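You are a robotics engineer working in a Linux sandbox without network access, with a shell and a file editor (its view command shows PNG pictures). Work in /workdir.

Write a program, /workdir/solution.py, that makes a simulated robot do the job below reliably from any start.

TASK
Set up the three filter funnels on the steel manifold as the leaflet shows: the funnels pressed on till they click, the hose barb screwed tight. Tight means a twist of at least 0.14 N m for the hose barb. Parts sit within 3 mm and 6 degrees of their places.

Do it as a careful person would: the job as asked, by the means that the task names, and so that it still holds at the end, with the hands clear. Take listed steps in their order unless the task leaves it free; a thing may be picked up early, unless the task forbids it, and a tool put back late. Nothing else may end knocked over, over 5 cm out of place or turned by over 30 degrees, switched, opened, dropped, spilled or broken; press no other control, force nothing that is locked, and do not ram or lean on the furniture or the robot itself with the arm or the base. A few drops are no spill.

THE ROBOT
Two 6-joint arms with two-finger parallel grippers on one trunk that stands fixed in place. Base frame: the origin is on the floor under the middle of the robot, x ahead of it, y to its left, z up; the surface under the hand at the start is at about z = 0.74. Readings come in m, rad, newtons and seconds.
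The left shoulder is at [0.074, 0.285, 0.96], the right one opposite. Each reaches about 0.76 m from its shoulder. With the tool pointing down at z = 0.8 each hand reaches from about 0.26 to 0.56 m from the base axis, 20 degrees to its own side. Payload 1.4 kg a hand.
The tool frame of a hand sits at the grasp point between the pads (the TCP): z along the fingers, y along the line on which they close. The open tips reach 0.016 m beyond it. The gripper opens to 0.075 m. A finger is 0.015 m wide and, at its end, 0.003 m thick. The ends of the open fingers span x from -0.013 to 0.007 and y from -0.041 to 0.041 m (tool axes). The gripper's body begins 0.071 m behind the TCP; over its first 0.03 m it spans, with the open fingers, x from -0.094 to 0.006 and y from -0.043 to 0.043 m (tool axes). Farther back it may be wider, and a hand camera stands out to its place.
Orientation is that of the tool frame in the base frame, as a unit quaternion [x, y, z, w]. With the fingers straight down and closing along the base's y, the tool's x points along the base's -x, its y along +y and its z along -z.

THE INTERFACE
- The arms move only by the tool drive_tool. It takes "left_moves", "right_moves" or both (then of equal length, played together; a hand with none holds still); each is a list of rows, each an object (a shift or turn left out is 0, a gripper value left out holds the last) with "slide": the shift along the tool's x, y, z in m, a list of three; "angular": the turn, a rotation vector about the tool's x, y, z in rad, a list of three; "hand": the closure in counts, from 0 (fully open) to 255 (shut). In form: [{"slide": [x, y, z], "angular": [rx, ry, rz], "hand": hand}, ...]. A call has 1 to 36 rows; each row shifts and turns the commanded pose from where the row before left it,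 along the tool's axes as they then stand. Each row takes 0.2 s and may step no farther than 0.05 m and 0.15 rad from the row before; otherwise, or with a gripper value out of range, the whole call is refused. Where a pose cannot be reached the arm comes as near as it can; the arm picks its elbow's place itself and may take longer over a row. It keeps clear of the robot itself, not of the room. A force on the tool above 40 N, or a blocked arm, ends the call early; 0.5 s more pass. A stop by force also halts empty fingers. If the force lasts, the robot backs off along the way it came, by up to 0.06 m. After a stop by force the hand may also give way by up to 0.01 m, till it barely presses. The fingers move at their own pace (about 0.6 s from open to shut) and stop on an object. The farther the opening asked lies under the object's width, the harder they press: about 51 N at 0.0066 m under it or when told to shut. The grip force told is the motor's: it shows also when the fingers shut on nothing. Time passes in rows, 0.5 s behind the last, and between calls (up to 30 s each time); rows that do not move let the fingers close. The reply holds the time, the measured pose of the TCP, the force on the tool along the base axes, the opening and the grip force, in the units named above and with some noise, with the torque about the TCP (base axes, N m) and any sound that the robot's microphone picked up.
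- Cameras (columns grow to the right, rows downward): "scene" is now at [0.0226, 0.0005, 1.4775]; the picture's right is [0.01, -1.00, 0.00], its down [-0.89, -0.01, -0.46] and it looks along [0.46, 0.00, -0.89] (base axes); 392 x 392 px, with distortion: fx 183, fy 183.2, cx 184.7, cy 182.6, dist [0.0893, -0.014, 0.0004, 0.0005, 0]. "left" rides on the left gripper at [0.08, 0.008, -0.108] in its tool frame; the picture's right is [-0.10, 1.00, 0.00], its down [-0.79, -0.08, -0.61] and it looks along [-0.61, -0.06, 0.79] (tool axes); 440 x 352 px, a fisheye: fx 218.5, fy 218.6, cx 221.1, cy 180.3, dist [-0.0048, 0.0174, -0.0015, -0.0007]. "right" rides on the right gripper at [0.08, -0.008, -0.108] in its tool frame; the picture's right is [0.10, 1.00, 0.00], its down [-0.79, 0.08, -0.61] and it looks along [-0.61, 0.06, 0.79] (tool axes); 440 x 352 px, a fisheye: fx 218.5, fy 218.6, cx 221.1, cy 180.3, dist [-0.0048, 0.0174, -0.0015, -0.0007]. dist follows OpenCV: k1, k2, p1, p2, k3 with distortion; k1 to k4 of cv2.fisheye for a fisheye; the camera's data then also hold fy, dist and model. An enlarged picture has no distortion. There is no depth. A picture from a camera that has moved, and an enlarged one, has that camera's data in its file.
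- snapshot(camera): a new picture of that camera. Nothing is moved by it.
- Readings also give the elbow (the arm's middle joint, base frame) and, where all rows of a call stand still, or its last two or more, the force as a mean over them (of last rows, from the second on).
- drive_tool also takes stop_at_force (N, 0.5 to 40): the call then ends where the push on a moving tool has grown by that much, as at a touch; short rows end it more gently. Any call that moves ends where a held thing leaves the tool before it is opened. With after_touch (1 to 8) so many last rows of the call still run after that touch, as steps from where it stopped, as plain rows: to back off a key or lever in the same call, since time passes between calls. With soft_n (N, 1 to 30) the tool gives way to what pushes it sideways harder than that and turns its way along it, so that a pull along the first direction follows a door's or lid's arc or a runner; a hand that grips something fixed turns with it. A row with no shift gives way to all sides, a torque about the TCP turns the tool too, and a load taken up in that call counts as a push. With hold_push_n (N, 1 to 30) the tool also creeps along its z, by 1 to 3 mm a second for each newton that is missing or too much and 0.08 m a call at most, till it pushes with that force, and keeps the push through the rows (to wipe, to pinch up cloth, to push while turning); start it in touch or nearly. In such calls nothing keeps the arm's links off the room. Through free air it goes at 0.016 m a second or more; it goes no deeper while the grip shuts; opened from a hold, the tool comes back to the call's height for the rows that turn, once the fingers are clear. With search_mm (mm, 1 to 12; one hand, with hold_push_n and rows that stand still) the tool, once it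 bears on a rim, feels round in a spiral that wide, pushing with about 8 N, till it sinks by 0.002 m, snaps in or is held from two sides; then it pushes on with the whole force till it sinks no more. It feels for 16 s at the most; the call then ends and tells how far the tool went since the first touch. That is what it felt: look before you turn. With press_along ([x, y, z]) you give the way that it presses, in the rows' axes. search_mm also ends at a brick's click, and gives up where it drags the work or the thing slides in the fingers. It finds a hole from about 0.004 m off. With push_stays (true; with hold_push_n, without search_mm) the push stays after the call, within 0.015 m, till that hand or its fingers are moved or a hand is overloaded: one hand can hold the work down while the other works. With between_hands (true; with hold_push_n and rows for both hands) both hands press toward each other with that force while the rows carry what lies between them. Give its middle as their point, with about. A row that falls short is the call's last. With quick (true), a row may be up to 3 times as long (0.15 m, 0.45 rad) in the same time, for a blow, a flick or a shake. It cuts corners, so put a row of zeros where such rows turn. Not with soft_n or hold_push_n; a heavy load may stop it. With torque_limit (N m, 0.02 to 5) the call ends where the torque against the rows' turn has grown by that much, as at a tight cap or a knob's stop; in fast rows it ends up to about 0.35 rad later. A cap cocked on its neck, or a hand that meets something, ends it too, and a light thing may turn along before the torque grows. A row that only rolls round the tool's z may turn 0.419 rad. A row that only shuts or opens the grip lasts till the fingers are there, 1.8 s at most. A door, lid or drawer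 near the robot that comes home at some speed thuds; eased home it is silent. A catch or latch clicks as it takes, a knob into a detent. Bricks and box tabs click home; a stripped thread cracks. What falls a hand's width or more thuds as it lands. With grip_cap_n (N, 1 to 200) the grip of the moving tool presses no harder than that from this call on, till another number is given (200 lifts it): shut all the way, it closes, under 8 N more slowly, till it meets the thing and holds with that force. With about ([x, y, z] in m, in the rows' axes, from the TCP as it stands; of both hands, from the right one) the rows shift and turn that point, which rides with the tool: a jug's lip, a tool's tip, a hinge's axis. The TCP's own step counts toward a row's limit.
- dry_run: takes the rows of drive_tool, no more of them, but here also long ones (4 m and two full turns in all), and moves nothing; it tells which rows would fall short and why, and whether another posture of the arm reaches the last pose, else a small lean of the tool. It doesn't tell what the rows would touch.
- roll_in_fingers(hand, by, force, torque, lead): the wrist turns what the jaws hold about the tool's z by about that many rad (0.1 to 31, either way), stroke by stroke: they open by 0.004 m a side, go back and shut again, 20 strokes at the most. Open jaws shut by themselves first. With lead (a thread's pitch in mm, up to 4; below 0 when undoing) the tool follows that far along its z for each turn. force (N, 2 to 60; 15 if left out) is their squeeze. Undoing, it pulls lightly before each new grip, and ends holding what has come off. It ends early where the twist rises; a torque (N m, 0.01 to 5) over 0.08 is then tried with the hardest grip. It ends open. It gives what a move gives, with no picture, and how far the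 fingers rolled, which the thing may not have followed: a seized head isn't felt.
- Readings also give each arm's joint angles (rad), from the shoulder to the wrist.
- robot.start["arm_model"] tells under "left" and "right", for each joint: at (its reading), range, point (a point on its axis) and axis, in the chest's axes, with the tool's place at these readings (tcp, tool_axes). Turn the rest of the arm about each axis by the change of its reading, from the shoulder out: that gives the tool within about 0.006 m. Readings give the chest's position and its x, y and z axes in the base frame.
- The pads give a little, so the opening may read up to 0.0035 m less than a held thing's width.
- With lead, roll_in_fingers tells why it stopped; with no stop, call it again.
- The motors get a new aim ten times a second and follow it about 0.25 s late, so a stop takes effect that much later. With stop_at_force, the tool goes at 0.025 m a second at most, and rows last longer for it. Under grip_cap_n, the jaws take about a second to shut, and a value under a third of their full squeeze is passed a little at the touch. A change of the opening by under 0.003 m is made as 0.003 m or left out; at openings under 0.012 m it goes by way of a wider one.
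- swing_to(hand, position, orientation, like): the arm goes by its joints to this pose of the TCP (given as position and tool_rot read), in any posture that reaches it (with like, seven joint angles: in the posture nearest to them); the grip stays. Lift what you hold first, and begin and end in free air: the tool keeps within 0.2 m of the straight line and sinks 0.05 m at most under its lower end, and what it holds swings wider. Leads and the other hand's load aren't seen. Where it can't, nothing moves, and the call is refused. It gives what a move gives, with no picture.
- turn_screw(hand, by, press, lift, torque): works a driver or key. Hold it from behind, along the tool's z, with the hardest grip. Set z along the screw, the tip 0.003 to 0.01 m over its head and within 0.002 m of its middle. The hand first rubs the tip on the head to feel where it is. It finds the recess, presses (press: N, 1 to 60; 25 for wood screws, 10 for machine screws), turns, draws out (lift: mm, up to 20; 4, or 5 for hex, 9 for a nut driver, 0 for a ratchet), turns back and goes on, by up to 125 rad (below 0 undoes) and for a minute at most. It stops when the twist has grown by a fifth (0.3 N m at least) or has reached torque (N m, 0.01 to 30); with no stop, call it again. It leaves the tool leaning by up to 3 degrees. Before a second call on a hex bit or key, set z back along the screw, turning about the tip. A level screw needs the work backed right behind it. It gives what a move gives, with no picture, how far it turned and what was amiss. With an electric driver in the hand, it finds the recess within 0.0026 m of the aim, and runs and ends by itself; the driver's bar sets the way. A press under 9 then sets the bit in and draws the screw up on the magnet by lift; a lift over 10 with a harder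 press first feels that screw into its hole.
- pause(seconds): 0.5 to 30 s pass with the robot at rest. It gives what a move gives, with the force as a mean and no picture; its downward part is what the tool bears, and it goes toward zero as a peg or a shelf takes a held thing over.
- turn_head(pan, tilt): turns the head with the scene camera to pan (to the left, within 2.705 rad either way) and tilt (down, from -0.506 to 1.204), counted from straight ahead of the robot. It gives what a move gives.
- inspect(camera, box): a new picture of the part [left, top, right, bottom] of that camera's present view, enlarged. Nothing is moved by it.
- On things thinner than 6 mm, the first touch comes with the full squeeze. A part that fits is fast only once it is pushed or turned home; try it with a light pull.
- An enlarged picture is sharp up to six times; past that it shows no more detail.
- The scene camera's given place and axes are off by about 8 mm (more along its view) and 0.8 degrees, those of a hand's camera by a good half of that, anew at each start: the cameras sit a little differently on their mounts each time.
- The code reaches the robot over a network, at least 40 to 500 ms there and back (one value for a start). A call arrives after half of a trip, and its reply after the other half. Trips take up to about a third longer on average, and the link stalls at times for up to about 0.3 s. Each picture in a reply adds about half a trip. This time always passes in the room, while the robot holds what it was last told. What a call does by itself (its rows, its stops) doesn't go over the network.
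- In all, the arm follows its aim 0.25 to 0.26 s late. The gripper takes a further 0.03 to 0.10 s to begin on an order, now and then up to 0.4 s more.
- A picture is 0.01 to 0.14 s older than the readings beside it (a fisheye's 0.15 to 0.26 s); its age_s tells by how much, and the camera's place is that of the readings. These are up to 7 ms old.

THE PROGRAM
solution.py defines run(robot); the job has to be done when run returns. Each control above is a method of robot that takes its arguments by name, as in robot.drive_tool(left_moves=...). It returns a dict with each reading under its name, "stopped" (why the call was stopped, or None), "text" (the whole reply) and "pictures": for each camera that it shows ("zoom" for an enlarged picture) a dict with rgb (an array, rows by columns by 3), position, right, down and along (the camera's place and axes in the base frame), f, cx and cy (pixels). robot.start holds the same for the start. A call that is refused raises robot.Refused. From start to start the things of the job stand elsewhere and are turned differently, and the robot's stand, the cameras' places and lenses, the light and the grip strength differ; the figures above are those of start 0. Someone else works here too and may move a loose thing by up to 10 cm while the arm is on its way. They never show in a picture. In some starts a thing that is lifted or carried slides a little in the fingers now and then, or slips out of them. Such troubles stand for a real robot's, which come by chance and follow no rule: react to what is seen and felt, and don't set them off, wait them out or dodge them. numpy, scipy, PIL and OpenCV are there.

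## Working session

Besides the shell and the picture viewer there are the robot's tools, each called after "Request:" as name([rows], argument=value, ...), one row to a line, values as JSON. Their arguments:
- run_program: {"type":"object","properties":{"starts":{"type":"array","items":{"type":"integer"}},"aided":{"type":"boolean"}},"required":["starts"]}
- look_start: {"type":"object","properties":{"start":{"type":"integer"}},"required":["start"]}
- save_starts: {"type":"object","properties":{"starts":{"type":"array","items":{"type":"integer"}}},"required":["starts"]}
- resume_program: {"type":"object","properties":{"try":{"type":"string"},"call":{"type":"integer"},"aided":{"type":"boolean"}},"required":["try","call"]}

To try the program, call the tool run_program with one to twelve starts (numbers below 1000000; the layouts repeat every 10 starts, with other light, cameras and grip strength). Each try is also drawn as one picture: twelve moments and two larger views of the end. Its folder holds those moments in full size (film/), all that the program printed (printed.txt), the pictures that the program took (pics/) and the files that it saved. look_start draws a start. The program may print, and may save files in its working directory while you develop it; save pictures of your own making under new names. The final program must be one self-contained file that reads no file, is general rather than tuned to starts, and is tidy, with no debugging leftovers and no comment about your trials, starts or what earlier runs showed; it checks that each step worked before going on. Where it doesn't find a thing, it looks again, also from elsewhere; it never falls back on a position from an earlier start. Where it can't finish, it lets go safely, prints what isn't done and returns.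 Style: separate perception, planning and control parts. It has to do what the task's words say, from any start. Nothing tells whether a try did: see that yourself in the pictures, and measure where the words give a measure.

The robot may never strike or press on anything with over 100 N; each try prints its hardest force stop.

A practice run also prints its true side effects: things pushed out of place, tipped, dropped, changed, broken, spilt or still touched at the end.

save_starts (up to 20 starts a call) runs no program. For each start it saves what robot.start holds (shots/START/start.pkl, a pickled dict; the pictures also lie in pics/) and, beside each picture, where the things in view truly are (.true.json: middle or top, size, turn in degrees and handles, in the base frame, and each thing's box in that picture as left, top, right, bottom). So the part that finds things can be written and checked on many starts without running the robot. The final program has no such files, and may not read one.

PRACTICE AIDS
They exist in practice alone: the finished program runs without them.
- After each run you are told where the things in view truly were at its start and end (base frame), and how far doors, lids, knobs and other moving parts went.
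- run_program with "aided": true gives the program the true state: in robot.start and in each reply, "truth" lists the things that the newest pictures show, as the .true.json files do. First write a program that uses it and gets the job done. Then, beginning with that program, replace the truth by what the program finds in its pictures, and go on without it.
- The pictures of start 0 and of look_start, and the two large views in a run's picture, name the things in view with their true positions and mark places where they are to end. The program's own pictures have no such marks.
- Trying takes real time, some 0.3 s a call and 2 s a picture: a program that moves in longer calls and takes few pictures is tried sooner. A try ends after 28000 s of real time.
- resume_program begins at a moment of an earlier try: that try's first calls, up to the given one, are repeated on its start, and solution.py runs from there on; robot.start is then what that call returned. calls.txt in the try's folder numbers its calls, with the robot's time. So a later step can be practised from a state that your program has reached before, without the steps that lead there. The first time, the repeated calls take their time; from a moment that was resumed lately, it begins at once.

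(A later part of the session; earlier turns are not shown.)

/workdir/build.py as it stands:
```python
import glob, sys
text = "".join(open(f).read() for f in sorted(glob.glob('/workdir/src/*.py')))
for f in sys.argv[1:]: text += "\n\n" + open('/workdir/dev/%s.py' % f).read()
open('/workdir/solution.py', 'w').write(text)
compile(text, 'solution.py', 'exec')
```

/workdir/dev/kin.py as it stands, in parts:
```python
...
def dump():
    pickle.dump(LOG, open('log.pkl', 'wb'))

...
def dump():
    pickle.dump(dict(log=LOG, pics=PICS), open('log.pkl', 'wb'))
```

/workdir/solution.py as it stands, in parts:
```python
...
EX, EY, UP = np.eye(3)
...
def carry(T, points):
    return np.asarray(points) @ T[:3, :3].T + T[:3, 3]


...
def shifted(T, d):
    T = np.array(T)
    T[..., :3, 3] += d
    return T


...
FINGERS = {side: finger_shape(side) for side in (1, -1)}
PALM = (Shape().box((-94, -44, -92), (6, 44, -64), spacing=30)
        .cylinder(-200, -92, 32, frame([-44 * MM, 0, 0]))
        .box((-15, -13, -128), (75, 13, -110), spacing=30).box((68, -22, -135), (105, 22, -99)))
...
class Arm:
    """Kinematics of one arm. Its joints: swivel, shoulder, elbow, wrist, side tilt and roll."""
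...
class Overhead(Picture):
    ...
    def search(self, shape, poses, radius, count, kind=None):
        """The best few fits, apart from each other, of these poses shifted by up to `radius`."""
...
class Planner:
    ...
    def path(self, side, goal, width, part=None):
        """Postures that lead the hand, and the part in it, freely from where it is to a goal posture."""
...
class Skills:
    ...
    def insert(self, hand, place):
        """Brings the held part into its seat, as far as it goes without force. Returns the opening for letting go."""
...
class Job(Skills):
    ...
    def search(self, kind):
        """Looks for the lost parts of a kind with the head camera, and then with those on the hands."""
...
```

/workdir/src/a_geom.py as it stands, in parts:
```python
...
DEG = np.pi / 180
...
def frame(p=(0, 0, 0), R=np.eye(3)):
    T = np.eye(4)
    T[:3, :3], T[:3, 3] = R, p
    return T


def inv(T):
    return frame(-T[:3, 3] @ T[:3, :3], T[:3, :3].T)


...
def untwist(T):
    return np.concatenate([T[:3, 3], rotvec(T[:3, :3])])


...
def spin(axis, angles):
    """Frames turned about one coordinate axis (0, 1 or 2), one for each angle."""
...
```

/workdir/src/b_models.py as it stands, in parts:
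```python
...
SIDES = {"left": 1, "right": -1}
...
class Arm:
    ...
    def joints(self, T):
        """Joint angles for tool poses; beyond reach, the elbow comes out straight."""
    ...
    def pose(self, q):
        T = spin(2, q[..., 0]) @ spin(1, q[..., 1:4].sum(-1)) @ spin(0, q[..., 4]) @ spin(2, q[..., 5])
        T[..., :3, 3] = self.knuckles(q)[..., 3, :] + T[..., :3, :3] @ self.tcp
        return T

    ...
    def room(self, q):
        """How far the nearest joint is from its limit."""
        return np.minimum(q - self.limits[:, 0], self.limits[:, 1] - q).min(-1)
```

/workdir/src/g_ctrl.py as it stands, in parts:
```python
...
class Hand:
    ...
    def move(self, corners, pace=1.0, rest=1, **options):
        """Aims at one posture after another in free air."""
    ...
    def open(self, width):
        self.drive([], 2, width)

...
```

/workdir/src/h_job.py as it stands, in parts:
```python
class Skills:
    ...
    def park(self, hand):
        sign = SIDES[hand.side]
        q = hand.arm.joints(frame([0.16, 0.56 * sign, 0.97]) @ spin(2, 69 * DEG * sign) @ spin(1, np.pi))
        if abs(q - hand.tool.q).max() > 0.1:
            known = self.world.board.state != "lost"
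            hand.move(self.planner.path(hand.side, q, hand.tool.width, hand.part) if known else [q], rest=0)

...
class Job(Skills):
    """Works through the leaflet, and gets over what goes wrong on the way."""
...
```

View /workdir/runs/018_start0/film.png

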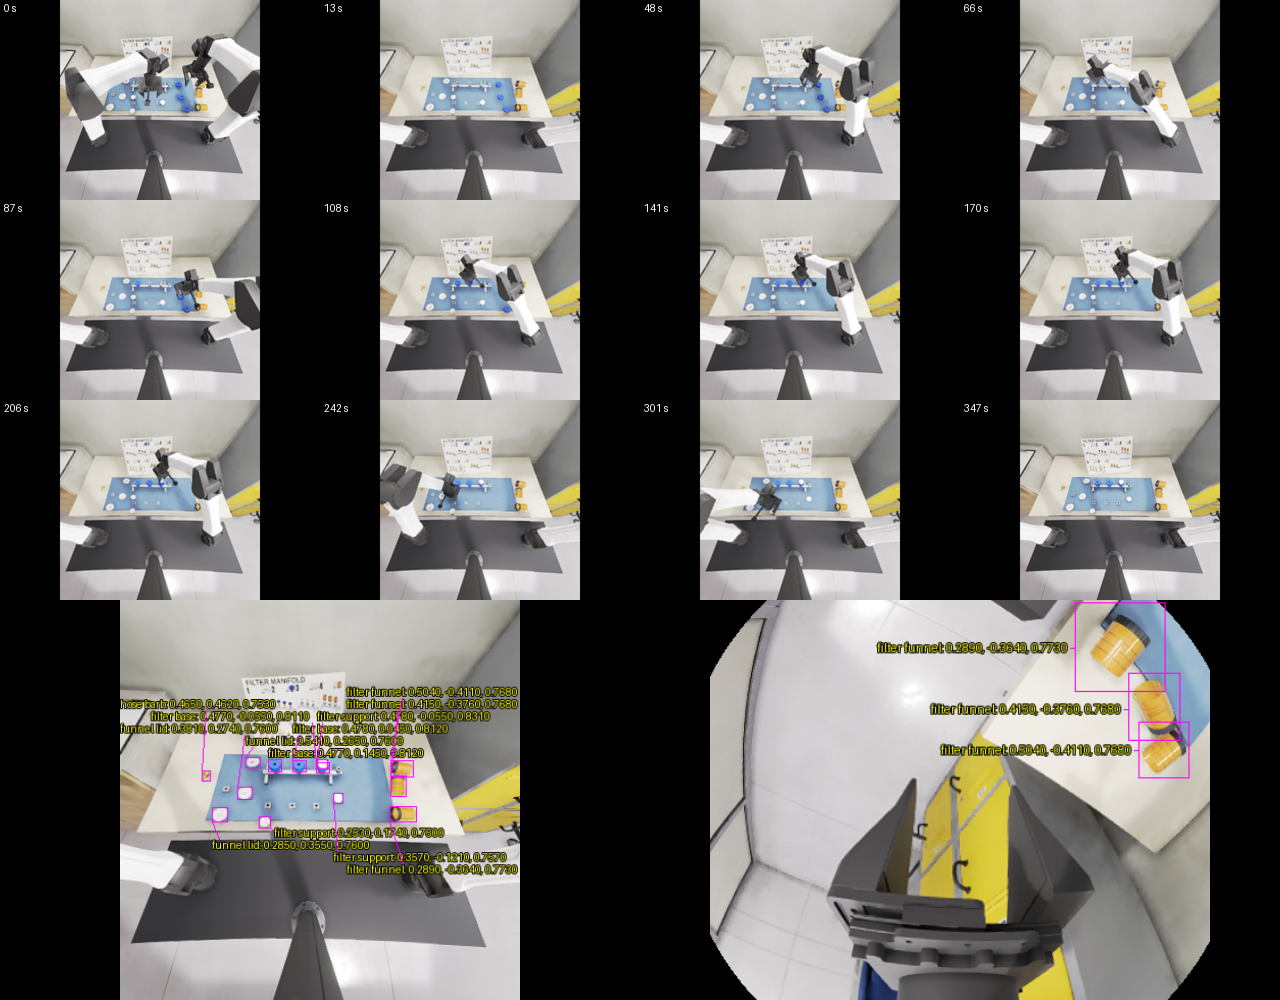

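```bash
cd /workdir && ls runs/018_start0/ runs/018_start0/film && tail -12 runs/018_start0/calls.txt | cut -c1-300 && cat runs/018_start4/printed.txt | cut -c1-220 | sed -n 30,70p; cat src/d_pic.py | sed -n 95,215p
```

```text
runs/018_start0/:
calls.txt
film
film.png
log.pkl
pics
printed.txt
solution.py

runs/018_start0/film:
00_0s.png
01_13s.png
02_48s.png
03_66s.png
04_87s.png
05_108s.png
06_141s.png
07_170s.png
08_206s.png
09_242s.png
10_301s.png
11_347s.png
181 327.4 s snapshot
182 328.0 s inspect
183 329.9 s drive_tool
184 331.3 s drive_tool
185 333.2 s drive_tool
186 335.8 s drive_tool
187 336.1 s snapshot
188 336.7 s inspect
189 338.6 s drive_tool
190 340.0 s drive_tool
191 342.0 s drive_tool
192 346.7 s drive_tool
   pic 15 right | all q0.81 s7 | all q0.81 s1 
   pic 16 right | tool q0.94 s6 [-2.9  4.4 -0.0] [0.3 0.1] 
   pic 17 right | all q0.84 s3 | all q0.84 s0 
   pic 18 right | all q0.84 s4 | all q0.84 s0 
PICK filter base right pitch 30 [ 397.8 -253.8  769.9] t 39.5 
   pic 19 right | all q0.84 s3 | all q0.84 s0 
   pic 20 right 
      confirm 20 filter base True q0.84 s0 t0.98 [ 397.2 -252.7  770.5] tilt 1 
    settle  err [-0.4  0.5 -0.6] F [-0.3  0.7  0.3] w72.2 [-1 -3  4 -6 -1 -3] 
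    shut  30 F [ 0.1 -0.1 -0.2] w52.5 [-1 -2  0  3 -1 -1] 
INSERT 0.1 
   pic 21 right | all q0.85 s2 | all q0.84 s0 
   pic 22 right | fold q0.76 s5 | base q0.81 s0 t0.94 [ 0.5 -0.4  1.1] [-0.4  0.7] h 40.4 
    settle off [ 0.1 -1.2 18.6] tilt [0.1 0.4] err [ 0.2 -1.0 -3.4] F [ 0.4 -1.2  0.8] w52.5 [  1 -10   1  -4  -1   2] 
   pic 23 right | fold q0.83 s3 | base q0.73 s0 t0.93 h 18.2 
    settle off [ 0.2 -0.3 10.8] tilt [0.1 0.1] err [ 0.2 -0.2 -1.7] F [-0.2 -1.3 -0.5] w52.5 [ 1 -8  1 -4  0  2] 
    settle off [-0.4  0.1  0.4] tilt [ 0.1 -0.1] err [-0.3  0.1  0.4] F [ 0.0 -0.4  0.4] w52.5 [ 0 -3  0 -6  3  1] 
   pic 24 right | fold q0.73 s1 | base q0.85 s0 t1.00 h 0.5 
    SITS True [-0.3 -0.6  0.5] [0.3 0.5] 
PICK filter base right pitch 25 [ 268.5 -218.9  769.5] t 69.5 
   pic 25 right | all q0.78 s12 | all q0.78 s1 | REVIEW nnel q0.62 sh1.00 
   pic 26 right 
      confirm 26 filter base True q0.85 s0 t0.98 [ 268.2 -217.3  769.9] tilt 1 Trying again: the right arm stopped short: right hand out of reach, approached as far as the arm can: row 3 (row 3: the arm would meet the ro

PICK filter base right pitch 25 [ 268.2 -217.3  769.9] t 78.7 
   pic 27 right | all q0.79 s5 | all q0.79 s1 
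   pic 28 right 
      confirm 28 filter base True q0.83 s0 t0.98 [ 268.2 -217.7  770.1] tilt 0 Trying again: the right arm stopped short: right hand out of reach, approached as far as the arm can: row 4 (row 4: the arm would meet the ro

PICK filter base right pitch 25 [ 268.2 -217.7  770.1] t 85.8 
   pic 29 right | all q0.78 s1 | all q0.79 s0 
   pic 30 right 
      confirm 30 filter base True q0.83 s0 t0.98 [ 268.4 -217.7  769.9] tilt 1 Trying again: the right arm stopped short: right hand out of reach, approached as far as the arm can: row 4 (row 4: the arm would meet the ro

PICK filter base right pitch 25 [ 268.4 -217.7  769.9] t 92.8 
   pic 31 right | all q0.80 s1 | all q0.80 s0 
   pic 32 right 
      confirm 32 filter base True q0.84 s0 t0.98 [ 268.3 -217.7  770.0] tilt 1 Trying again: the right arm stopped short: right hand out of reach, approached as far as the arm can: row 3 (row 3: the arm would meet the ro

PICK filter base right pitch 25 [ 268.3 -217.7  770.0] t 99.5 
   pic 33 right | all q0.79 s1 | all q0.78 s0 
    """The sum of maps[layer] over the points u, for every shift of up to `reach` pixels."""
    total = np.zeros((2 * reach + 1, 2 * reach + 1), np.float32)
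    corner = np.round(u).astype(int) - reach
    start, stop = np.maximum(corner, 0), np.minimum(corner + len(total), maps.shape[:0:-1])
    table = np.column_stack([layers, start, stop, start - corner, stop - corner])[(stop > start).all(1)]
    for layer, x0, y0, x1, y1, a0, b0, a1, b1 in table.tolist():
        total[b0:b1, a0:a1] += maps[layer, y0:y1, x0:x1]
    return total


class Belief:
    """A Kalman filter over the poses of things and cameras and the errors of the arms."""

    def __init__(self):
        self.members, self.cov = [], np.zeros((0, 0))

    def enrol(self, member, sigma):
        span = slice(len(self.cov), len(self.cov) + len(sigma))
        self.members.append(member)
        self.cov = np.pad(self.cov, (0, len(sigma)))
        self.loosen(span, sigma)
        return span

    def loosen(self, span, sigma, keep=1.0, axes=None):
        """Keeps a share of what is known of these unknowns and adds new doubt along the axes."""
        self.cov[span] *= np.reshape(keep, (-1, 1))
        self.cov[:, span] *= keep
        doubt = np.diag(sigma) if axes is None else axes * sigma
        self.cov[span, span] += doubt @ doubt.T

    def update(self, B, spread, z, information):
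        """Takes in the best fit z of B @ error, whose prior covariance was `spread`."""
        gain = self.cov @ B.T
        step = gain @ np.linalg.solve(spread, z)
        self.cov = self.cov - gain @ information @ np.linalg.solve(np.eye(len(z)) + spread @ information, gain.T)
        self.cov = (self.cov + self.cov.T) / 2
        for member in self.members:
            member.correct(step[member.span])


def doubt(mm, degrees):
    """Standard deviations of a pose."""
    return np.concatenate([np.broadcast_to(mm, 3) * MM, np.broadcast_to(degrees, 3) * DEG])


class Body:
    """Something with an uncertain pose, which may ride on another body or on a tool."""

    def __init__(self, belief, local, sigma, parent=None, shape=None):
        self.belief, self.local, self.parent, self.shape = belief, local, parent, shape
        self.span = belief.enrol(self, sigma)

    @property
    def pose(self):
        return self.local if self.parent is None else self.parent.pose @ self.local

    @property
    def middle(self):
        return carry(self.pose, self.shape.middle)

    def correct(self, step):
        self.local = self.local @ twist(step)

    def screws(self):
        """Its twist in the base frame per unit of each unknown of the belief."""
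        J = np.zeros((6, len(self.belief.cov))) if self.parent is None else self.parent.screws()
        J[:, self.span] += adjoint(self.pose)
        return J

    def loosen(self, sigma, axes=None, keep=1.0):
        """Adds doubt along the axes of a frame: by default the base's, at the body's middle."""
        axes = frame(self.middle) if axes is None else axes
        self.belief.loosen(self.span, sigma, keep, adjoint(inv(self.pose) @ axes))

    def put(self, pose, sigma, parent=None, axes=None):
        self.parent, self.local = parent, pose if parent is None else inv(parent.pose) @ pose
        self.loosen(sigma, axes, keep=0.0)


class Thing(Body):
    """The board, the manifold or a part of the kit: lost, fixed, loose, held or seated."""

    def __init__(self, belief, shape, kind=None):
        super().__init__(belief, np.eye(4), doubt(1, 1), shape=shape)
        self.kind, self.state, self.seen, self.fetched = kind, "lost", False, False


class Tool:
    """Where a gripper truly is: its reading, corrected by what the cameras taught about the arm."""

    PLAY = np.array([0.1, 0.04, 0.05, 0.1, 0.15, 0.2]) * DEG
    BACKLASH = np.array([0.13, 0, 0, 0, 0.05, 0.1]) * DEG
    USUAL = np.array([0, 0.5, 1.2, 1.1, 0, 0])

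    def __init__(self, belief, arm, told, width):
        self.belief, self.arm, self.width = belief, arm, width
        self.q, self.base, self.slack = arm.joints(told), np.eye(4), np.zeros(6)
        self.weights = np.concatenate([np.zeros(18), np.array([1.2, 0.5, 0.8, -0.22]) * DEG])
        offsets, gains, sags = [0.5, 1.5, 1.5, 3, 1.5, 2.5], [0.15, 0.3, 0.3, 0.3, 0.3, 0.15], [0.8, 0.3, 0.3, 0.12]
        self.span = belief.enrol(self, np.concatenate([self.PLAY, np.array(offsets + gains + sags) * DEG,
                                                       doubt((12, 6, 8), (0.3, 0.7, 0.5))]))
        self._refresh()
        B = (adjoint(inv(self.pose)) @ self.screws())[:3]
        belief.update(B, B @ belief.cov @ B.T, np.zeros(3), np.eye(3) / (7 * MM) ** 2)

    def _terms(self, q):
        """Joint errors per unit of each weight: play, offsets, gains and sag under gravity."""
        terms = np.zeros(q.shape + (22,))
        j, hand_out = np.arange(6), np.sin(q[..., 1:4].sum(-1))
        terms[..., j, j] = terms[..., j, j + 6] = 1
        terms[..., j, j + 12] = q - self.USUAL
        terms[..., 2, 18] = np.sin(q[..., 1] + q[..., 2]) - 0.9
        terms[..., 2, 19] = terms[..., 3, 20] = hand_out
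        terms[..., 4, 21] = np.tanh(q[..., 4] / 0.06)
        return terms

    def poses(self, q):
        """True poses at joint readings q."""
        return self.base @ self.arm.pose(q + self._terms(q) @ self.weights + self.slack)

    def joints(self, poses):
```

```bash
cd /workdir && cat > dev/p1.py <<'EOF'
import pickle,re
def run(robot):
    job=Job(robot); w=job.world; rng=np.random.default_rng(0); out=[]
    for side,sign in SIDES.items():
        hand=job.hands[side]; arm=hand.arm
        for h in job.hands.values(): job.park(h)
        T0=frame([.38,.25*sign,.95])@spin(1,np.pi)
        hand.move([arm.joints(T0)],rest=3)
        T0=arm.pose(hand.aim); n=0
        while n<150:
            y=rng.uniform(-.05,.5)*sign; z=rng.choice([.755,.77,.8,.85,.9])
            R=spin(2,rng.uniform(-np.pi,np.pi))@spin(1,np.pi+rng.uniform(-45,70)*DEG)@spin(0,rng.normal()*8*DEG)
            Ts=np.array([frame([x,y,z])@R for x in np.arange(.40,.14,-.01)])
            q=arm.joints(Ts); ok=(arm.room(q)>.05)&(abs(q[:,4])<1.1)
            k=np.append(ok,False).argmin()
            if k<17: continue
            n+=1
            lead=arm.pose(np.linspace(hand.aim,q[0],9))
            P=np.vstack([lead,Ts[1:k]])
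            steps=[untwist(inv(a)@b) for a,b in zip(P,P[1:])]
            try: r=robot.dry_run(**{side+'_moves':[{"slide": s[:3].tolist(), "angular": s[3:].tolist()} for s in steps]})
            except robot.Refused as e: print(e); continue
            if n<4: print(r['text'][:900])
            out.append((side,P,r['text']))
    pickle.dump((out,{s:h.arm.__dict__ for s,h in job.hands.items()}),open('p1.pkl','wb'))
EOF
python3 build.py p1; sed -n 1,254p src/a_geom.py | sed -n 1,140p
```

```text
"""Sets up three filter funnels and a hose barb on a steel manifold."""
import itertools

import cv2
import numpy as np
from scipy.spatial import ConvexHull
from scipy.spatial.transform import Rotation


class Stuck(Exception):
    """A step can't be done as things stand."""


# ----------------------------------------------------------------------------
# Geometry
# ----------------------------------------------------------------------------
MM = 0.001
DEG = np.pi / 180
EX, EY, UP = np.eye(3)
norm = np.linalg.norm


def unit(v):
    v = np.asarray(v, float)
    return v / (norm(v, axis=-1, keepdims=True) + 1e-12)


def rot(w):
    return cv2.Rodrigues(np.asarray(w, float))[0]


def rotvec(R):
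    w = 0.5 * np.array([R[2, 1] - R[1, 2], R[0, 2] - R[2, 0], R[1, 0] - R[0, 1]])
    sin, cos = norm(w), 0.5 * (R[0, 0] + R[1, 1] + R[2, 2] - 1)
    if cos < -0.9:
        return Rotation.from_matrix(R).as_rotvec()
    return w * (np.arctan2(sin, cos) / sin if sin > 1e-9 else 1.0)


def frame(p=(0, 0, 0), R=np.eye(3)):
    T = np.eye(4)
    T[:3, :3], T[:3, 3] = R, p
    return T


def inv(T):
    return frame(-T[:3, 3] @ T[:3, :3], T[:3, :3].T)


def carry(T, points):
    return np.asarray(points) @ T[:3, :3].T + T[:3, 3]


def twist(x):
    """The frame made by the shift x[:3] and the rotation vector x[3:]."""
    return frame(x[:3], rot(x[3:]))


def untwist(T):
    return np.concatenate([T[:3, 3], rotvec(T[:3, :3])])


def shifted(T, d):
    T = np.array(T)
    T[..., :3, 3] += d
    return T


def turned(T, w, about):
    """T turned by the rotation vector w round a point."""
    R = rot(w)
    return frame(about + R @ (T[:3, 3] - about), R @ T[:3, :3])


def swing(a, b):
    """The least rotation vector that takes direction a to direction b."""
    w = np.cross(a, b)
    if norm(w) < 1e-9:
        w = np.cross(a, EX if abs(a[0]) < 0.9 else EY)
    return unit(w) * angle(a, b)


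def angle(a, b):
    return np.arctan2(norm(np.cross(a, b)), np.dot(a, b))


def axis_frame(p, axis):
    return frame(p, rot(swing(UP, axis)))


def heading(yaw):
    return np.array([np.cos(yaw), np.sin(yaw), 0.0])


def level(v):
    return np.array([v[0], v[1], 0.0])


def wrap(a):
    return (a + np.pi) % (2 * np.pi) - np.pi


def ramp(x, low, high):
    return np.clip((x - low) / (high - low), 0, 1)


def adjoint(T):
    """The matrix that takes a twist in T's own axes to a twist in the outer frame."""
    A = np.zeros((6, 6))
    A[:3, :3] = A[3:, 3:] = T[:3, :3]
    A[:3, 3:] = np.cross(T[:3, 3], T[:3, :3].T).T
    return A


def spin(axis, angles):
    """Frames turned about one coordinate axis (0, 1 or 2), one for each angle."""
    i, j = (axis + 1) % 3, (axis + 2) % 3
    T = np.zeros(np.shape(angles) + (4, 4))
    T[..., axis, axis] = T[..., 3, 3] = 1
    T[..., i, i] = T[..., j, j] = np.cos(angles)
    T[..., j, i] = np.sin(angles)
    T[..., i, j] = -T[..., j, i]
    return T


def between(A, B, shares):
    """Frames on the straight way from A to B."""
    w = rotvec(A[:3, :3].T @ B[:3, :3])
    return np.array([frame(A[:3, 3] + s * (B - A)[:3, 3], A[:3, :3] @ rot(s * w)) for s in shares])


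def pierce(cylinder, eye, points, grow):
    """The share of the way from eye to each point at which it enters a cylinder; 1 if it doesn't."""
    at, z0, z1, r = cylinder
    e, d = (eye - at[:3, 3]) @ at[:3, :3], (points - eye) @ at[:3, :3] + 1e-12
    a, b = d[:, 0] ** 2 + d[:, 1] ** 2, d[:, :2] @ e[:2]
    disc = b * b - a * (e[:2] @ e[:2] - (r + grow) ** 2)
    root = np.sqrt(np.maximum(disc, 0))
    t0, t1 = (z0 - grow - e[2]) / d[:, 2], (z1 + grow - e[2]) / d[:, 2]
    enter = np.maximum(np.maximum((-b - root) / a, np.minimum(t0, t1)), 0)
```

Request:
run_program(starts=[4], aided=true)

```text
start 4: the program ran to its end; ended at 48 s after 305 calls; force stops 0; side effects: none; picture: runs/019_start4/film.png
truly, at the start (base frame, m): filter base middle [0.579, -0.238, 0.769], turned -3.0 degrees; filter support middle [0.287, 0.09, 0.757], turned -77.0 degrees; funnel lid middle [0.492, 0.225, 0.76], turned -90.0 degrees; filter base middle [0.399, -0.263, 0.769], turned -90.0 degrees; filter support middle [0.271, 0.024, 0.757], turned 82.0 degrees; funnel lid middle [0.348, 0.372, 0.758], turned -2.0 degrees; filter base middle [0.27, -0.228, 0.769], turned -110.0 degrees; filter support middle [0.386, -0.181, 0.757], turned -101.0 degrees; funnel lid middle [0.267, 0.282, 0.76], turned 30.0 degrees; filter funnel middle [0.503, -0.441, 0.768], turned -153.0 degrees; filter funnel middle [0.409, -0.369, 0.776], turned -121.0 degrees; filter funnel middle [0.268, -0.334, 0.775], turned -80.0 degrees; hose barb middle [0.432, 0.37, 0.753], turned 19.0 degrees; steel manifold middle [0.477, -0.02, 0.778], turned -90.0 degrees; blue work board middle [0.427, -0.02, 0.75], turned -90.0 degrees
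truly, at the end (base frame, m): filter base middle [0.579, -0.238, 0.769], turned -3.0 degrees; filter support middle [0.287, 0.09, 0.757], turned -77.0 degrees; funnel lid middle [0.492, 0.225, 0.76], turned -90.0 degrees; filter base middle [0.399, -0.263, 0.769], turned -90.0 degrees; filter support middle [0.271, 0.024, 0.757], turned 82.0 degrees; funnel lid middle [0.348, 0.372, 0.758], turned -2.0 degrees; filter base middle [0.27, -0.228, 0.769], turned -110.0 degrees; filter support middle [0.386, -0.181, 0.757], turned -101.0 degrees; funnel lid middle [0.267, 0.282, 0.76], turned 30.0 degrees; filter funnel middle [0.503, -0.441, 0.768], turned -153.0 degrees; filter funnel middle [0.409, -0.369, 0.776], turned -121.0 degrees; filter funnel middle [0.268, -0.334, 0.775], turned -80.0 degrees; hose barb middle [0.432, 0.37, 0.753], turned 19.0 degrees; steel manifold middle [0.477, -0.02, 0.778], turned -90.0 degrees; blue work board middle [0.427, -0.02, 0.75], turned -90.0 degrees
left hand would fall short: row 22, 23, 24, 25, 26, 27, 28, 29, 30 (row 22: the arm would meet the robot's body; short by 0.007 m and 0.0 rad; no clear posture reaches the last pose from here)
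left hand would fall short: row 28, 29, 30, 31, 32, 33 (row 28: the arm would meet the robot's body; short by 0.006 m and 0.0 rad; no clear posture reaches the last pose from here)
every row is in reach
every row is in reach
right hand would fall short: row 23, 24, 25, 26, 27, 28 (row 23: the arm would meet the robot's body; short by 0.004 m and 0.0 rad; no clear posture reaches the last pose from here)
right hand would fall short: row 29, 30, 31, 32, 33 (row 29: the arm would meet the robot's body; short by 0.012 m and 0.0 rad; no clear posture reaches the last pose from here; it does with the tool turned by [0.279, 0.314, 0.314] rad about the base axes)
```

```bash
cd /workdir && python3 build.py && cp solution.py tmp/sol.py && cat > dev/p1a.py <<'EOF'
import sys,pickle,re; sys.path.insert(0,'/workdir/tmp')
from sol import *
np.set_printoptions(suppress=True,precision=2,linewidth=200)
out,arms=pickle.load(open('/workdir/runs/019_start4/p1.pkl','rb'))
A={}
for s,d in arms.items(): A[s]=Arm.__new__(Arm); A[s].__dict__=d
rows=[]
skin=np.vstack([sh.skin+e*.0375*EY for e,sh in FINGERS.items()]+[PALM.skin])
for side,P,t in out:
    m=re.search(r'\(row (\d+): ([^;]*); short by ([\d.]+)',t)
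    if m: k=int(m[1]); T=shifted(P[k],float(m[3])*EX); why=m[2]
    else: k=len(P)-1; T=P[-1]; why='free'
    pts=carry(T,skin); low=pts[:,2]<.90
    i=np.where(low,pts[:,0],9).argmin()
    rows.append((why,pts[i,0] if low.any() else 9,side,k,T[:3,3],pts[i],skin[i]*1e3,A[side].joints(T)))
for r in sorted(rows,key=lambda r:(r[0],r[1])):
    if r[0]!='free' or r[1]<.2: print(r[0][-12:],'%.3f'%r[1],*r[2:])
EOF
OMP_NUM_THREADS=1 python3 dev/p1a.py > tmp/o.txt; wc -l tmp/o.txt; grep free tmp/o.txt | head -14; grep -v free tmp/o.txt | awk 'NR%4==1'
```

```text
299 tmp/o.txt
free 0.024 left 33 [0.15 0.49 0.85] [0.02 0.55 0.9 ] [105. -22. -99.] [1.25 0.01 2.11 1.18 0.39 1.83]
free 0.031 right 30 [ 0.18 -0.47  0.77] [ 0.03 -0.59  0.85] [ -56.25  -29.56 -200.  ] [-1.52  0.91  1.8   1.16 -0.59  0.51]
free 0.032 right 28 [ 0.2 -0.5  0.8] [ 0.03 -0.61  0.87] [ -66.63  -22.63 -200.  ] [-1.51  0.83  1.77  1.22 -0.69  0.72]
free 0.037 right 32 [ 0.16 -0.44  0.77] [ 0.04 -0.6   0.82] [ -56.25  -29.56 -200.  ] [-1.5   1.05  1.69  1.36 -0.48  0.34]
free 0.038 left 33 [0.15 0.5  0.77] [0.04 0.56 0.8 ] [-94.   60.5 -66. ] [ 1.44  0.67  1.83  1.08  0.21 -0.73]
free 0.040 right 30 [ 0.18 -0.48  0.8 ] [ 0.04 -0.62  0.87] [ -56.25  -29.56 -200.  ] [-1.5   0.91  1.64  1.41 -0.54  0.55]
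free 0.041 left 33 [0.15 0.46 0.77] [0.04 0.63 0.83] [ -56.25   29.56 -200.  ] [ 1.5   1.08  1.56  1.46  0.41 -0.3 ]
free 0.050 right 30 [ 0.18 -0.48  0.85] [ 0.05 -0.52  0.88] [-94. -44. -92.] [-1.49  0.36  1.98  1.22 -0.44  1.02]
free 0.058 right 33 [ 0.15 -0.49  0.8 ] [ 0.06 -0.58  0.82] [-94.  -60.5 -66. ] [-1.37  0.54  1.84  1.14 -0.17  0.49]
free 0.074 left 33 [0.15 0.46 0.8 ] [0.07 0.56 0.78] [-94.   60.5 -66. ] [ 1.37  0.77  1.74  1.34  0.29 -0.22]
free 0.078 left 33 [0.15 0.46 0.76] [0.08 0.54 0.82] [-92.   60.5 -50. ] [ 1.08  0.42  2.16  0.76 -0.17 -0.82]
free 0.078 right 33 [ 0.15 -0.45  0.77] [ 0.08 -0.39  0.88] [105. -22. -99.] [-1.06  0.37  2.17  0.78 -0.06 -0.07]
free 0.081 left 25 [ 0.23 -0.04  0.8 ] [ 0.08 -0.07  0.88] [ 105.  -22. -135.] [-1.2   0.7   1.37  1.12 -0.43 -1.09]
free 0.098 left 33 [0.15 0.45 0.85] [0.1  0.46 0.9 ] [-18.27  56.   -40.25] [ 0.98 -0.24  2.31  0.92 -0.21 -0.6 ]
robot's body 0.063 right 28 [ 0.2  -0.16  0.8 ] [ 0.06 -0.17  0.9 ] [ 105.  -22. -135.] [ 0.66 -0.17  2.55  0.45  0.08  0.94]
robot's body 0.069 left 32 [0.17 0.5  0.77] [0.07 0.48 0.88] [105. -22. -99.] [ 0.86  0.32  2.18  0.67 -0.05  0.95]
robot's body 0.071 right 29 [0.19 0.03 0.77] [0.07 0.03 0.89] [ 105.  -22. -135.] [1.09 0.5  1.88 0.59 0.06 1.4 ]
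robot's body 0.080 left 23 [0.26 0.43 0.77] [0.08 0.49 0.87] [ -66.63   22.63 -200.  ] [ 1.24  0.57  2.37  0.3   0.75 -1.34]
robot's body 0.092 left 29 [0.2  0.5  0.76] [0.09 0.56 0.88] [ 105.  -22. -135.] [0.86 0.26 2.34 0.48 0.12 1.66]
robot's body 0.093 left 23 [0.26 0.37 0.85] [0.09 0.34 0.88] [ 105.   22. -135.] [ 0.28 -0.71  2.72  0.37 -0.05  0.02]
robot's body 0.100 left 32 [0.17 0.15 0.77] [0.1  0.14 0.9 ] [105. -22. -99.] [-0.7   0.49  2.05  0.88  0.16 -0.48]
robot's body 0.105 left 33 [0.16 0.14 0.76] [0.1  0.13 0.89] [105. -22. -99.] [-0.66  0.6   2.04  0.83  0.29 -0.52]
robot's body 0.111 right 24 [ 0.25 -0.34  0.85] [ 0.11 -0.35  0.9 ] [105. -22. -99.] [-0.34 -0.38  2.44  0.71 -0.21 -0.15]
robot's body 0.117 right 28 [ 0.21 -0.46  0.77] [ 0.12 -0.59  0.85] [ 105.   22. -135.] [-0.94  0.37  2.1   0.97 -0.36 -1.98]
robot's body 0.124 left 30 [0.19 0.49 0.8 ] [0.12 0.52 0.9 ] [-92.   60.5 -50. ] [ 0.75  0.15  2.24  0.72 -0.55 -1.27]
robot's body 0.127 right 27 [ 0.21 -0.37  0.76] [ 0.13 -0.35  0.89] [ 105.  -22. -117.] [-0.73  0.5   2.16  0.74 -0.29  0.08]
robot's body 0.132 right 32 [ 0.17 -0.44  0.85] [ 0.13 -0.49  0.9 ] [  6.3 -60.5 -50. ] [-0.92 -0.45  2.45  0.84 -0.17 -0.69]
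robot's body 0.136 left 31 [0.17 0.12 0.77] [0.14 0.12 0.9 ] [ 86.5  22.  -99. ] [-0.63  0.57  1.99  0.91  0.3  -0.85]
robot's body 0.141 right 25 [ 0.24 -0.16  0.76] [ 0.14 -0.25  0.86] [ 105.   22. -135.] [ 0.71  0.25  2.36  0.31 -0.02 -0.26]
robot's body 0.143 right 23 [ 0.26 -0.08  0.77] [ 0.14 -0.17  0.86] [ 105.   22. -135.] [ 0.78  0.3   2.22  0.25 -0.06  0.06]
robot's body 0.144 right 27 [ 0.22 -0.2   0.76] [ 0.14 -0.11  0.71] [-94.   60.5 -66. ] [ 1.1   1.1   1.64  1.34  0.53 -0.33]
robot's body 0.146 left 30 [0.19 0.26 0.76] [0.15 0.22 0.89] [105.  22. -99.] [ 0.06  0.53  2.21  0.81  0.14 -0.66]
robot's body 0.148 right 28 [ 0.21 -0.44  0.85] [ 0.15 -0.45  0.9 ] [-46.67 -51.17 -28.33] [-0.8   0.07  2.05  1.19  0.22  1.42]
robot's body 0.149 left 18 [0.31 0.49 0.76] [0.15 0.43 0.78] [ 105.   22. -135.] [ 0.7   0.39  2.52 -0.54  0.13  0.18]
robot's body 0.149 left 22 [0.27 0.29 0.76] [0.15 0.32 0.88] [ 105.   22. -135.] [ 0.23  0.36  2.26  0.48  0.3  -0.1 ]
robot's body 0.150 left 30 [0.19 0.29 0.9 ] [0.15 0.3  0.9 ] [ 6.3  42.9  -0.36] [-0.14 -0.52  2.27  1.39 -0.32 -1.45]
robot's body 0.150 left 17 [0.32 0.07 0.76] [0.15 0.04 0.78] [ 105.   22. -135.] [-0.95  0.52  2.06  0.26 -0.71 -1.18]
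robot's body 0.152 left 23 [0.26 0.33 0.77] [0.15 0.26 0.77] [-94.  -60.5 -66. ] [-0.51  0.34  2.65  0.09 -0.57  1.57]
robot's body 0.153 left 30 [0.19 0.47 0.85] [0.15 0.45 0.84] [  6.3 -40.5  15.6] [ 0.43  0.06  2.21  0.98 -0.38  1.24]
robot's body 0.154 right 29 [ 0.2  -0.05  0.77] [ 0.15 -0.06  0.76] [  6.3 -40.5  15.6] [ 0.51  0.67  2.19  0.33 -0.82  1.52]
robot's body 0.155 right 21 [ 0.28 -0.05  0.76] [ 0.15 -0.01  0.87] [ 105.  -22. -135.] [0.82 0.56 1.83 0.71 0.17 1.3 ]
robot's body 0.155 left 29 [0.2  0.22 0.77] [0.16 0.22 0.77] [ 6.3 40.5 15.6] [ 0.26  0.82  2.08  0.97  0.56 -0.69]
robot's body 0.156 right 20 [ 0.29 -0.07  0.76] [ 0.16 -0.07  0.86] [ 105.  -22. -135.] [0.78 0.52 1.89 0.59 0.18 0.9 ]
robot's body 0.156 right 28 [ 0.21 -0.2   0.8 ] [ 0.16 -0.18  0.89] [-74.   57.5 -43.5] [ 0.25  0.13  2.3   0.93 -0.63 -1.75]
robot's body 0.157 right 23 [ 0.26 -0.32  0.76] [ 0.16 -0.21  0.84] [ 105.  -22. -135.] [0.01 0.14 2.52 0.25 0.35 0.91]
robot's body 0.158 left 27 [0.22 0.15 0.85] [0.16 0.16 0.89] [  6.3  60.5 -50. ] [-0.3  -0.25  2.5   0.72  0.37 -1.83]
robot's body 0.158 left 28 [0.21 0.14 0.85] [0.16 0.15 0.89] [-37.33 -47.83 -19.67] [-0.55  0.01  2.15  1.1   0.61  1.63]
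robot's body 0.159 left 25 [0.24 0.27 0.77] [0.16 0.12 0.79] [ 105.   22. -135.] [-0.6   0.33  2.32  0.82 -0.73 -1.86]
robot's body 0.160 right 31 [ 0.18 -0.03  0.85] [ 0.16 -0.08  0.89] [  6.3 -54.5 -37. ] [1.08 0.27 1.8  1.08 0.1  1.23]
robot's body 0.161 left 30 [0.19 0.06 0.8 ] [0.16 0.09 0.78] [ 6.3 40.5 15.6] [-0.68  0.42  2.04  0.76  0.43 -1.18]
robot's body 0.162 right 31 [ 0.18 -0.1   0.8 ] [ 0.16 -0.07  0.79] [ 6.3 40.5 15.6] [ 0.76  0.5   1.87  1.06 -0.23  0.57]
robot's body 0.163 left 22 [0.27 0.35 0.9 ] [0.16 0.28 0.86] [-94.  -60.5 -66. ] [-0.61 -0.09  2.5   0.85 -0.94  1.39]
robot's body 0.163 right 25 [ 0.24 -0.38  0.76] [ 0.16 -0.46  0.83] [-94.  -60.5 -66. ] [-0.56  0.18  2.46  0.4   0.08  1.17]
robot's body 0.163 right 26 [ 0.23 -0.27  0.77] [ 0.16 -0.17  0.71] [-94.   60.5 -66. ] [ 0.9   1.14  1.75  1.33  0.65 -0.32]
robot's body 0.164 right 24 [ 0.25 -0.31  0.77] [ 0.16 -0.41  0.79] [-94.  -60.5 -66. ] [-0.62  0.18  2.6   0.25 -0.39  1.12]
robot's body 0.164 left 28 [0.2  0.27 0.9 ] [0.16 0.29 0.9 ] [ 6.3  43.7  -5.68] [-0.31 -0.74  2.37  1.24 -0.34 -1.31]
robot's body 0.164 right 28 [ 0.21 -0.33  0.85] [ 0.16 -0.32  0.85] [ 6.3 40.5 15.6] [ 0.23  0.2   2.1   1.27  0.14 -0.9 ]
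robot's body 0.164 right 23 [ 0.26 -0.03  0.77] [0.16 0.   0.84] [-92.   60.5 -50. ] [ 0.96  0.5   1.84  0.7  -0.18 -1.16]
robot's body 0.164 right 20 [ 0.29 -0.14  0.76] [ 0.16 -0.12  0.79] [-94.   60.5 -66. ] [ 0.99  0.6   1.98  0.76  0.37 -1.55]
robot's body 0.165 right 26 [ 0.23 -0.2   0.8 ] [ 0.16 -0.19  0.86] [  6.3 -60.5 -66. ] [0.59 0.03 2.33 0.89 0.33 1.92]
robot's body 0.165 right 23 [ 0.25 -0.32  0.76] [ 0.16 -0.39  0.81] [-94.  -60.5 -66. ] [-0.32  0.14  2.56  0.33 -0.02  1.5 ]
robot's body 0.165 left 29 [0.2  0.32 0.85] [0.16 0.3  0.84] [  6.3 -40.5  15.6] [-0.03 -0.    2.2   1.16 -0.03  0.57]
robot's body 0.165 right 23 [ 0.26 -0.17  0.76] [ 0.16 -0.13  0.83] [-94.   60.5 -66. ] [ 0.63  0.26  2.33  0.46 -0.18 -1.35]
robot's body 0.165 right 27 [ 0.21 -0.12  0.77] [ 0.17 -0.08  0.82] [  6.3  60.5 -50. ] [ 0.97  0.82  1.55  1.27  0.1  -0.16]
robot's body 0.165 left 27 [0.22 0.02 0.77] [0.17 0.04 0.82] [  6.3 -60.5 -50. ] [-0.94  0.42  2.02  0.41  0.33  0.43]
robot's body 0.165 left 26 [0.23 0.43 0.8 ] [0.17 0.42 0.87] [  6.3  60.5 -66. ] [ 0.65  0.05  2.31  0.64 -0.14 -0.61]
robot's body 0.166 left 22 [0.27 0.28 0.76] [0.17 0.22 0.8 ] [-94.  -60.5 -66. ] [-0.53  0.36  2.39  0.49 -0.3   1.55]
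robot's body 0.166 left 23 [0.26 0.23 0.77] [0.17 0.18 0.85] [-94.  -60.5 -66. ] [-0.41  0.1   2.44  0.5   0.19  1.56]
robot's body 0.166 left 25 [0.23 0.17 0.8 ] [0.17 0.17 0.86] [  6.3 -60.5 -66. ] [-0.81  0.11  2.26  0.65 -0.07  0.59]
robot's body 0.167 left 29 [0.2  0.34 0.9 ] [0.17 0.37 0.9 ] [ 6.3  39.3   4.96] [-0.21 -0.68  2.4   1.21 -0.65 -0.92]
robot's body 0.167 left 26 [0.23 0.11 0.8 ] [0.17 0.15 0.85] [  6.3 -60.5 -66. ] [-0.61  0.    2.49  0.18  0.52  0.73]
robot's body 0.173 left 30 [0.18 0.22 0.9 ] [0.17 0.18 0.9 ] [  6.3  -42.9   -0.36] [-0.66 -0.51  2.26  1.19 -0.2  -0.5 ]
robot's body 0.218 left 24 [0.25 0.38 0.9 ] [0.22 0.42 0.9 ] [ 6.3  43.7  -5.68] [ 0.53 -0.46  2.27  0.91  0.11 -0.13]
robot's body 0.256 left 21 [0.28 0.32 0.9 ] [0.26 0.36 0.9 ] [  6.3  44.5 -11. ] [ 0.11 -0.65  2.44  0.69 -0.01 -0.23]
```

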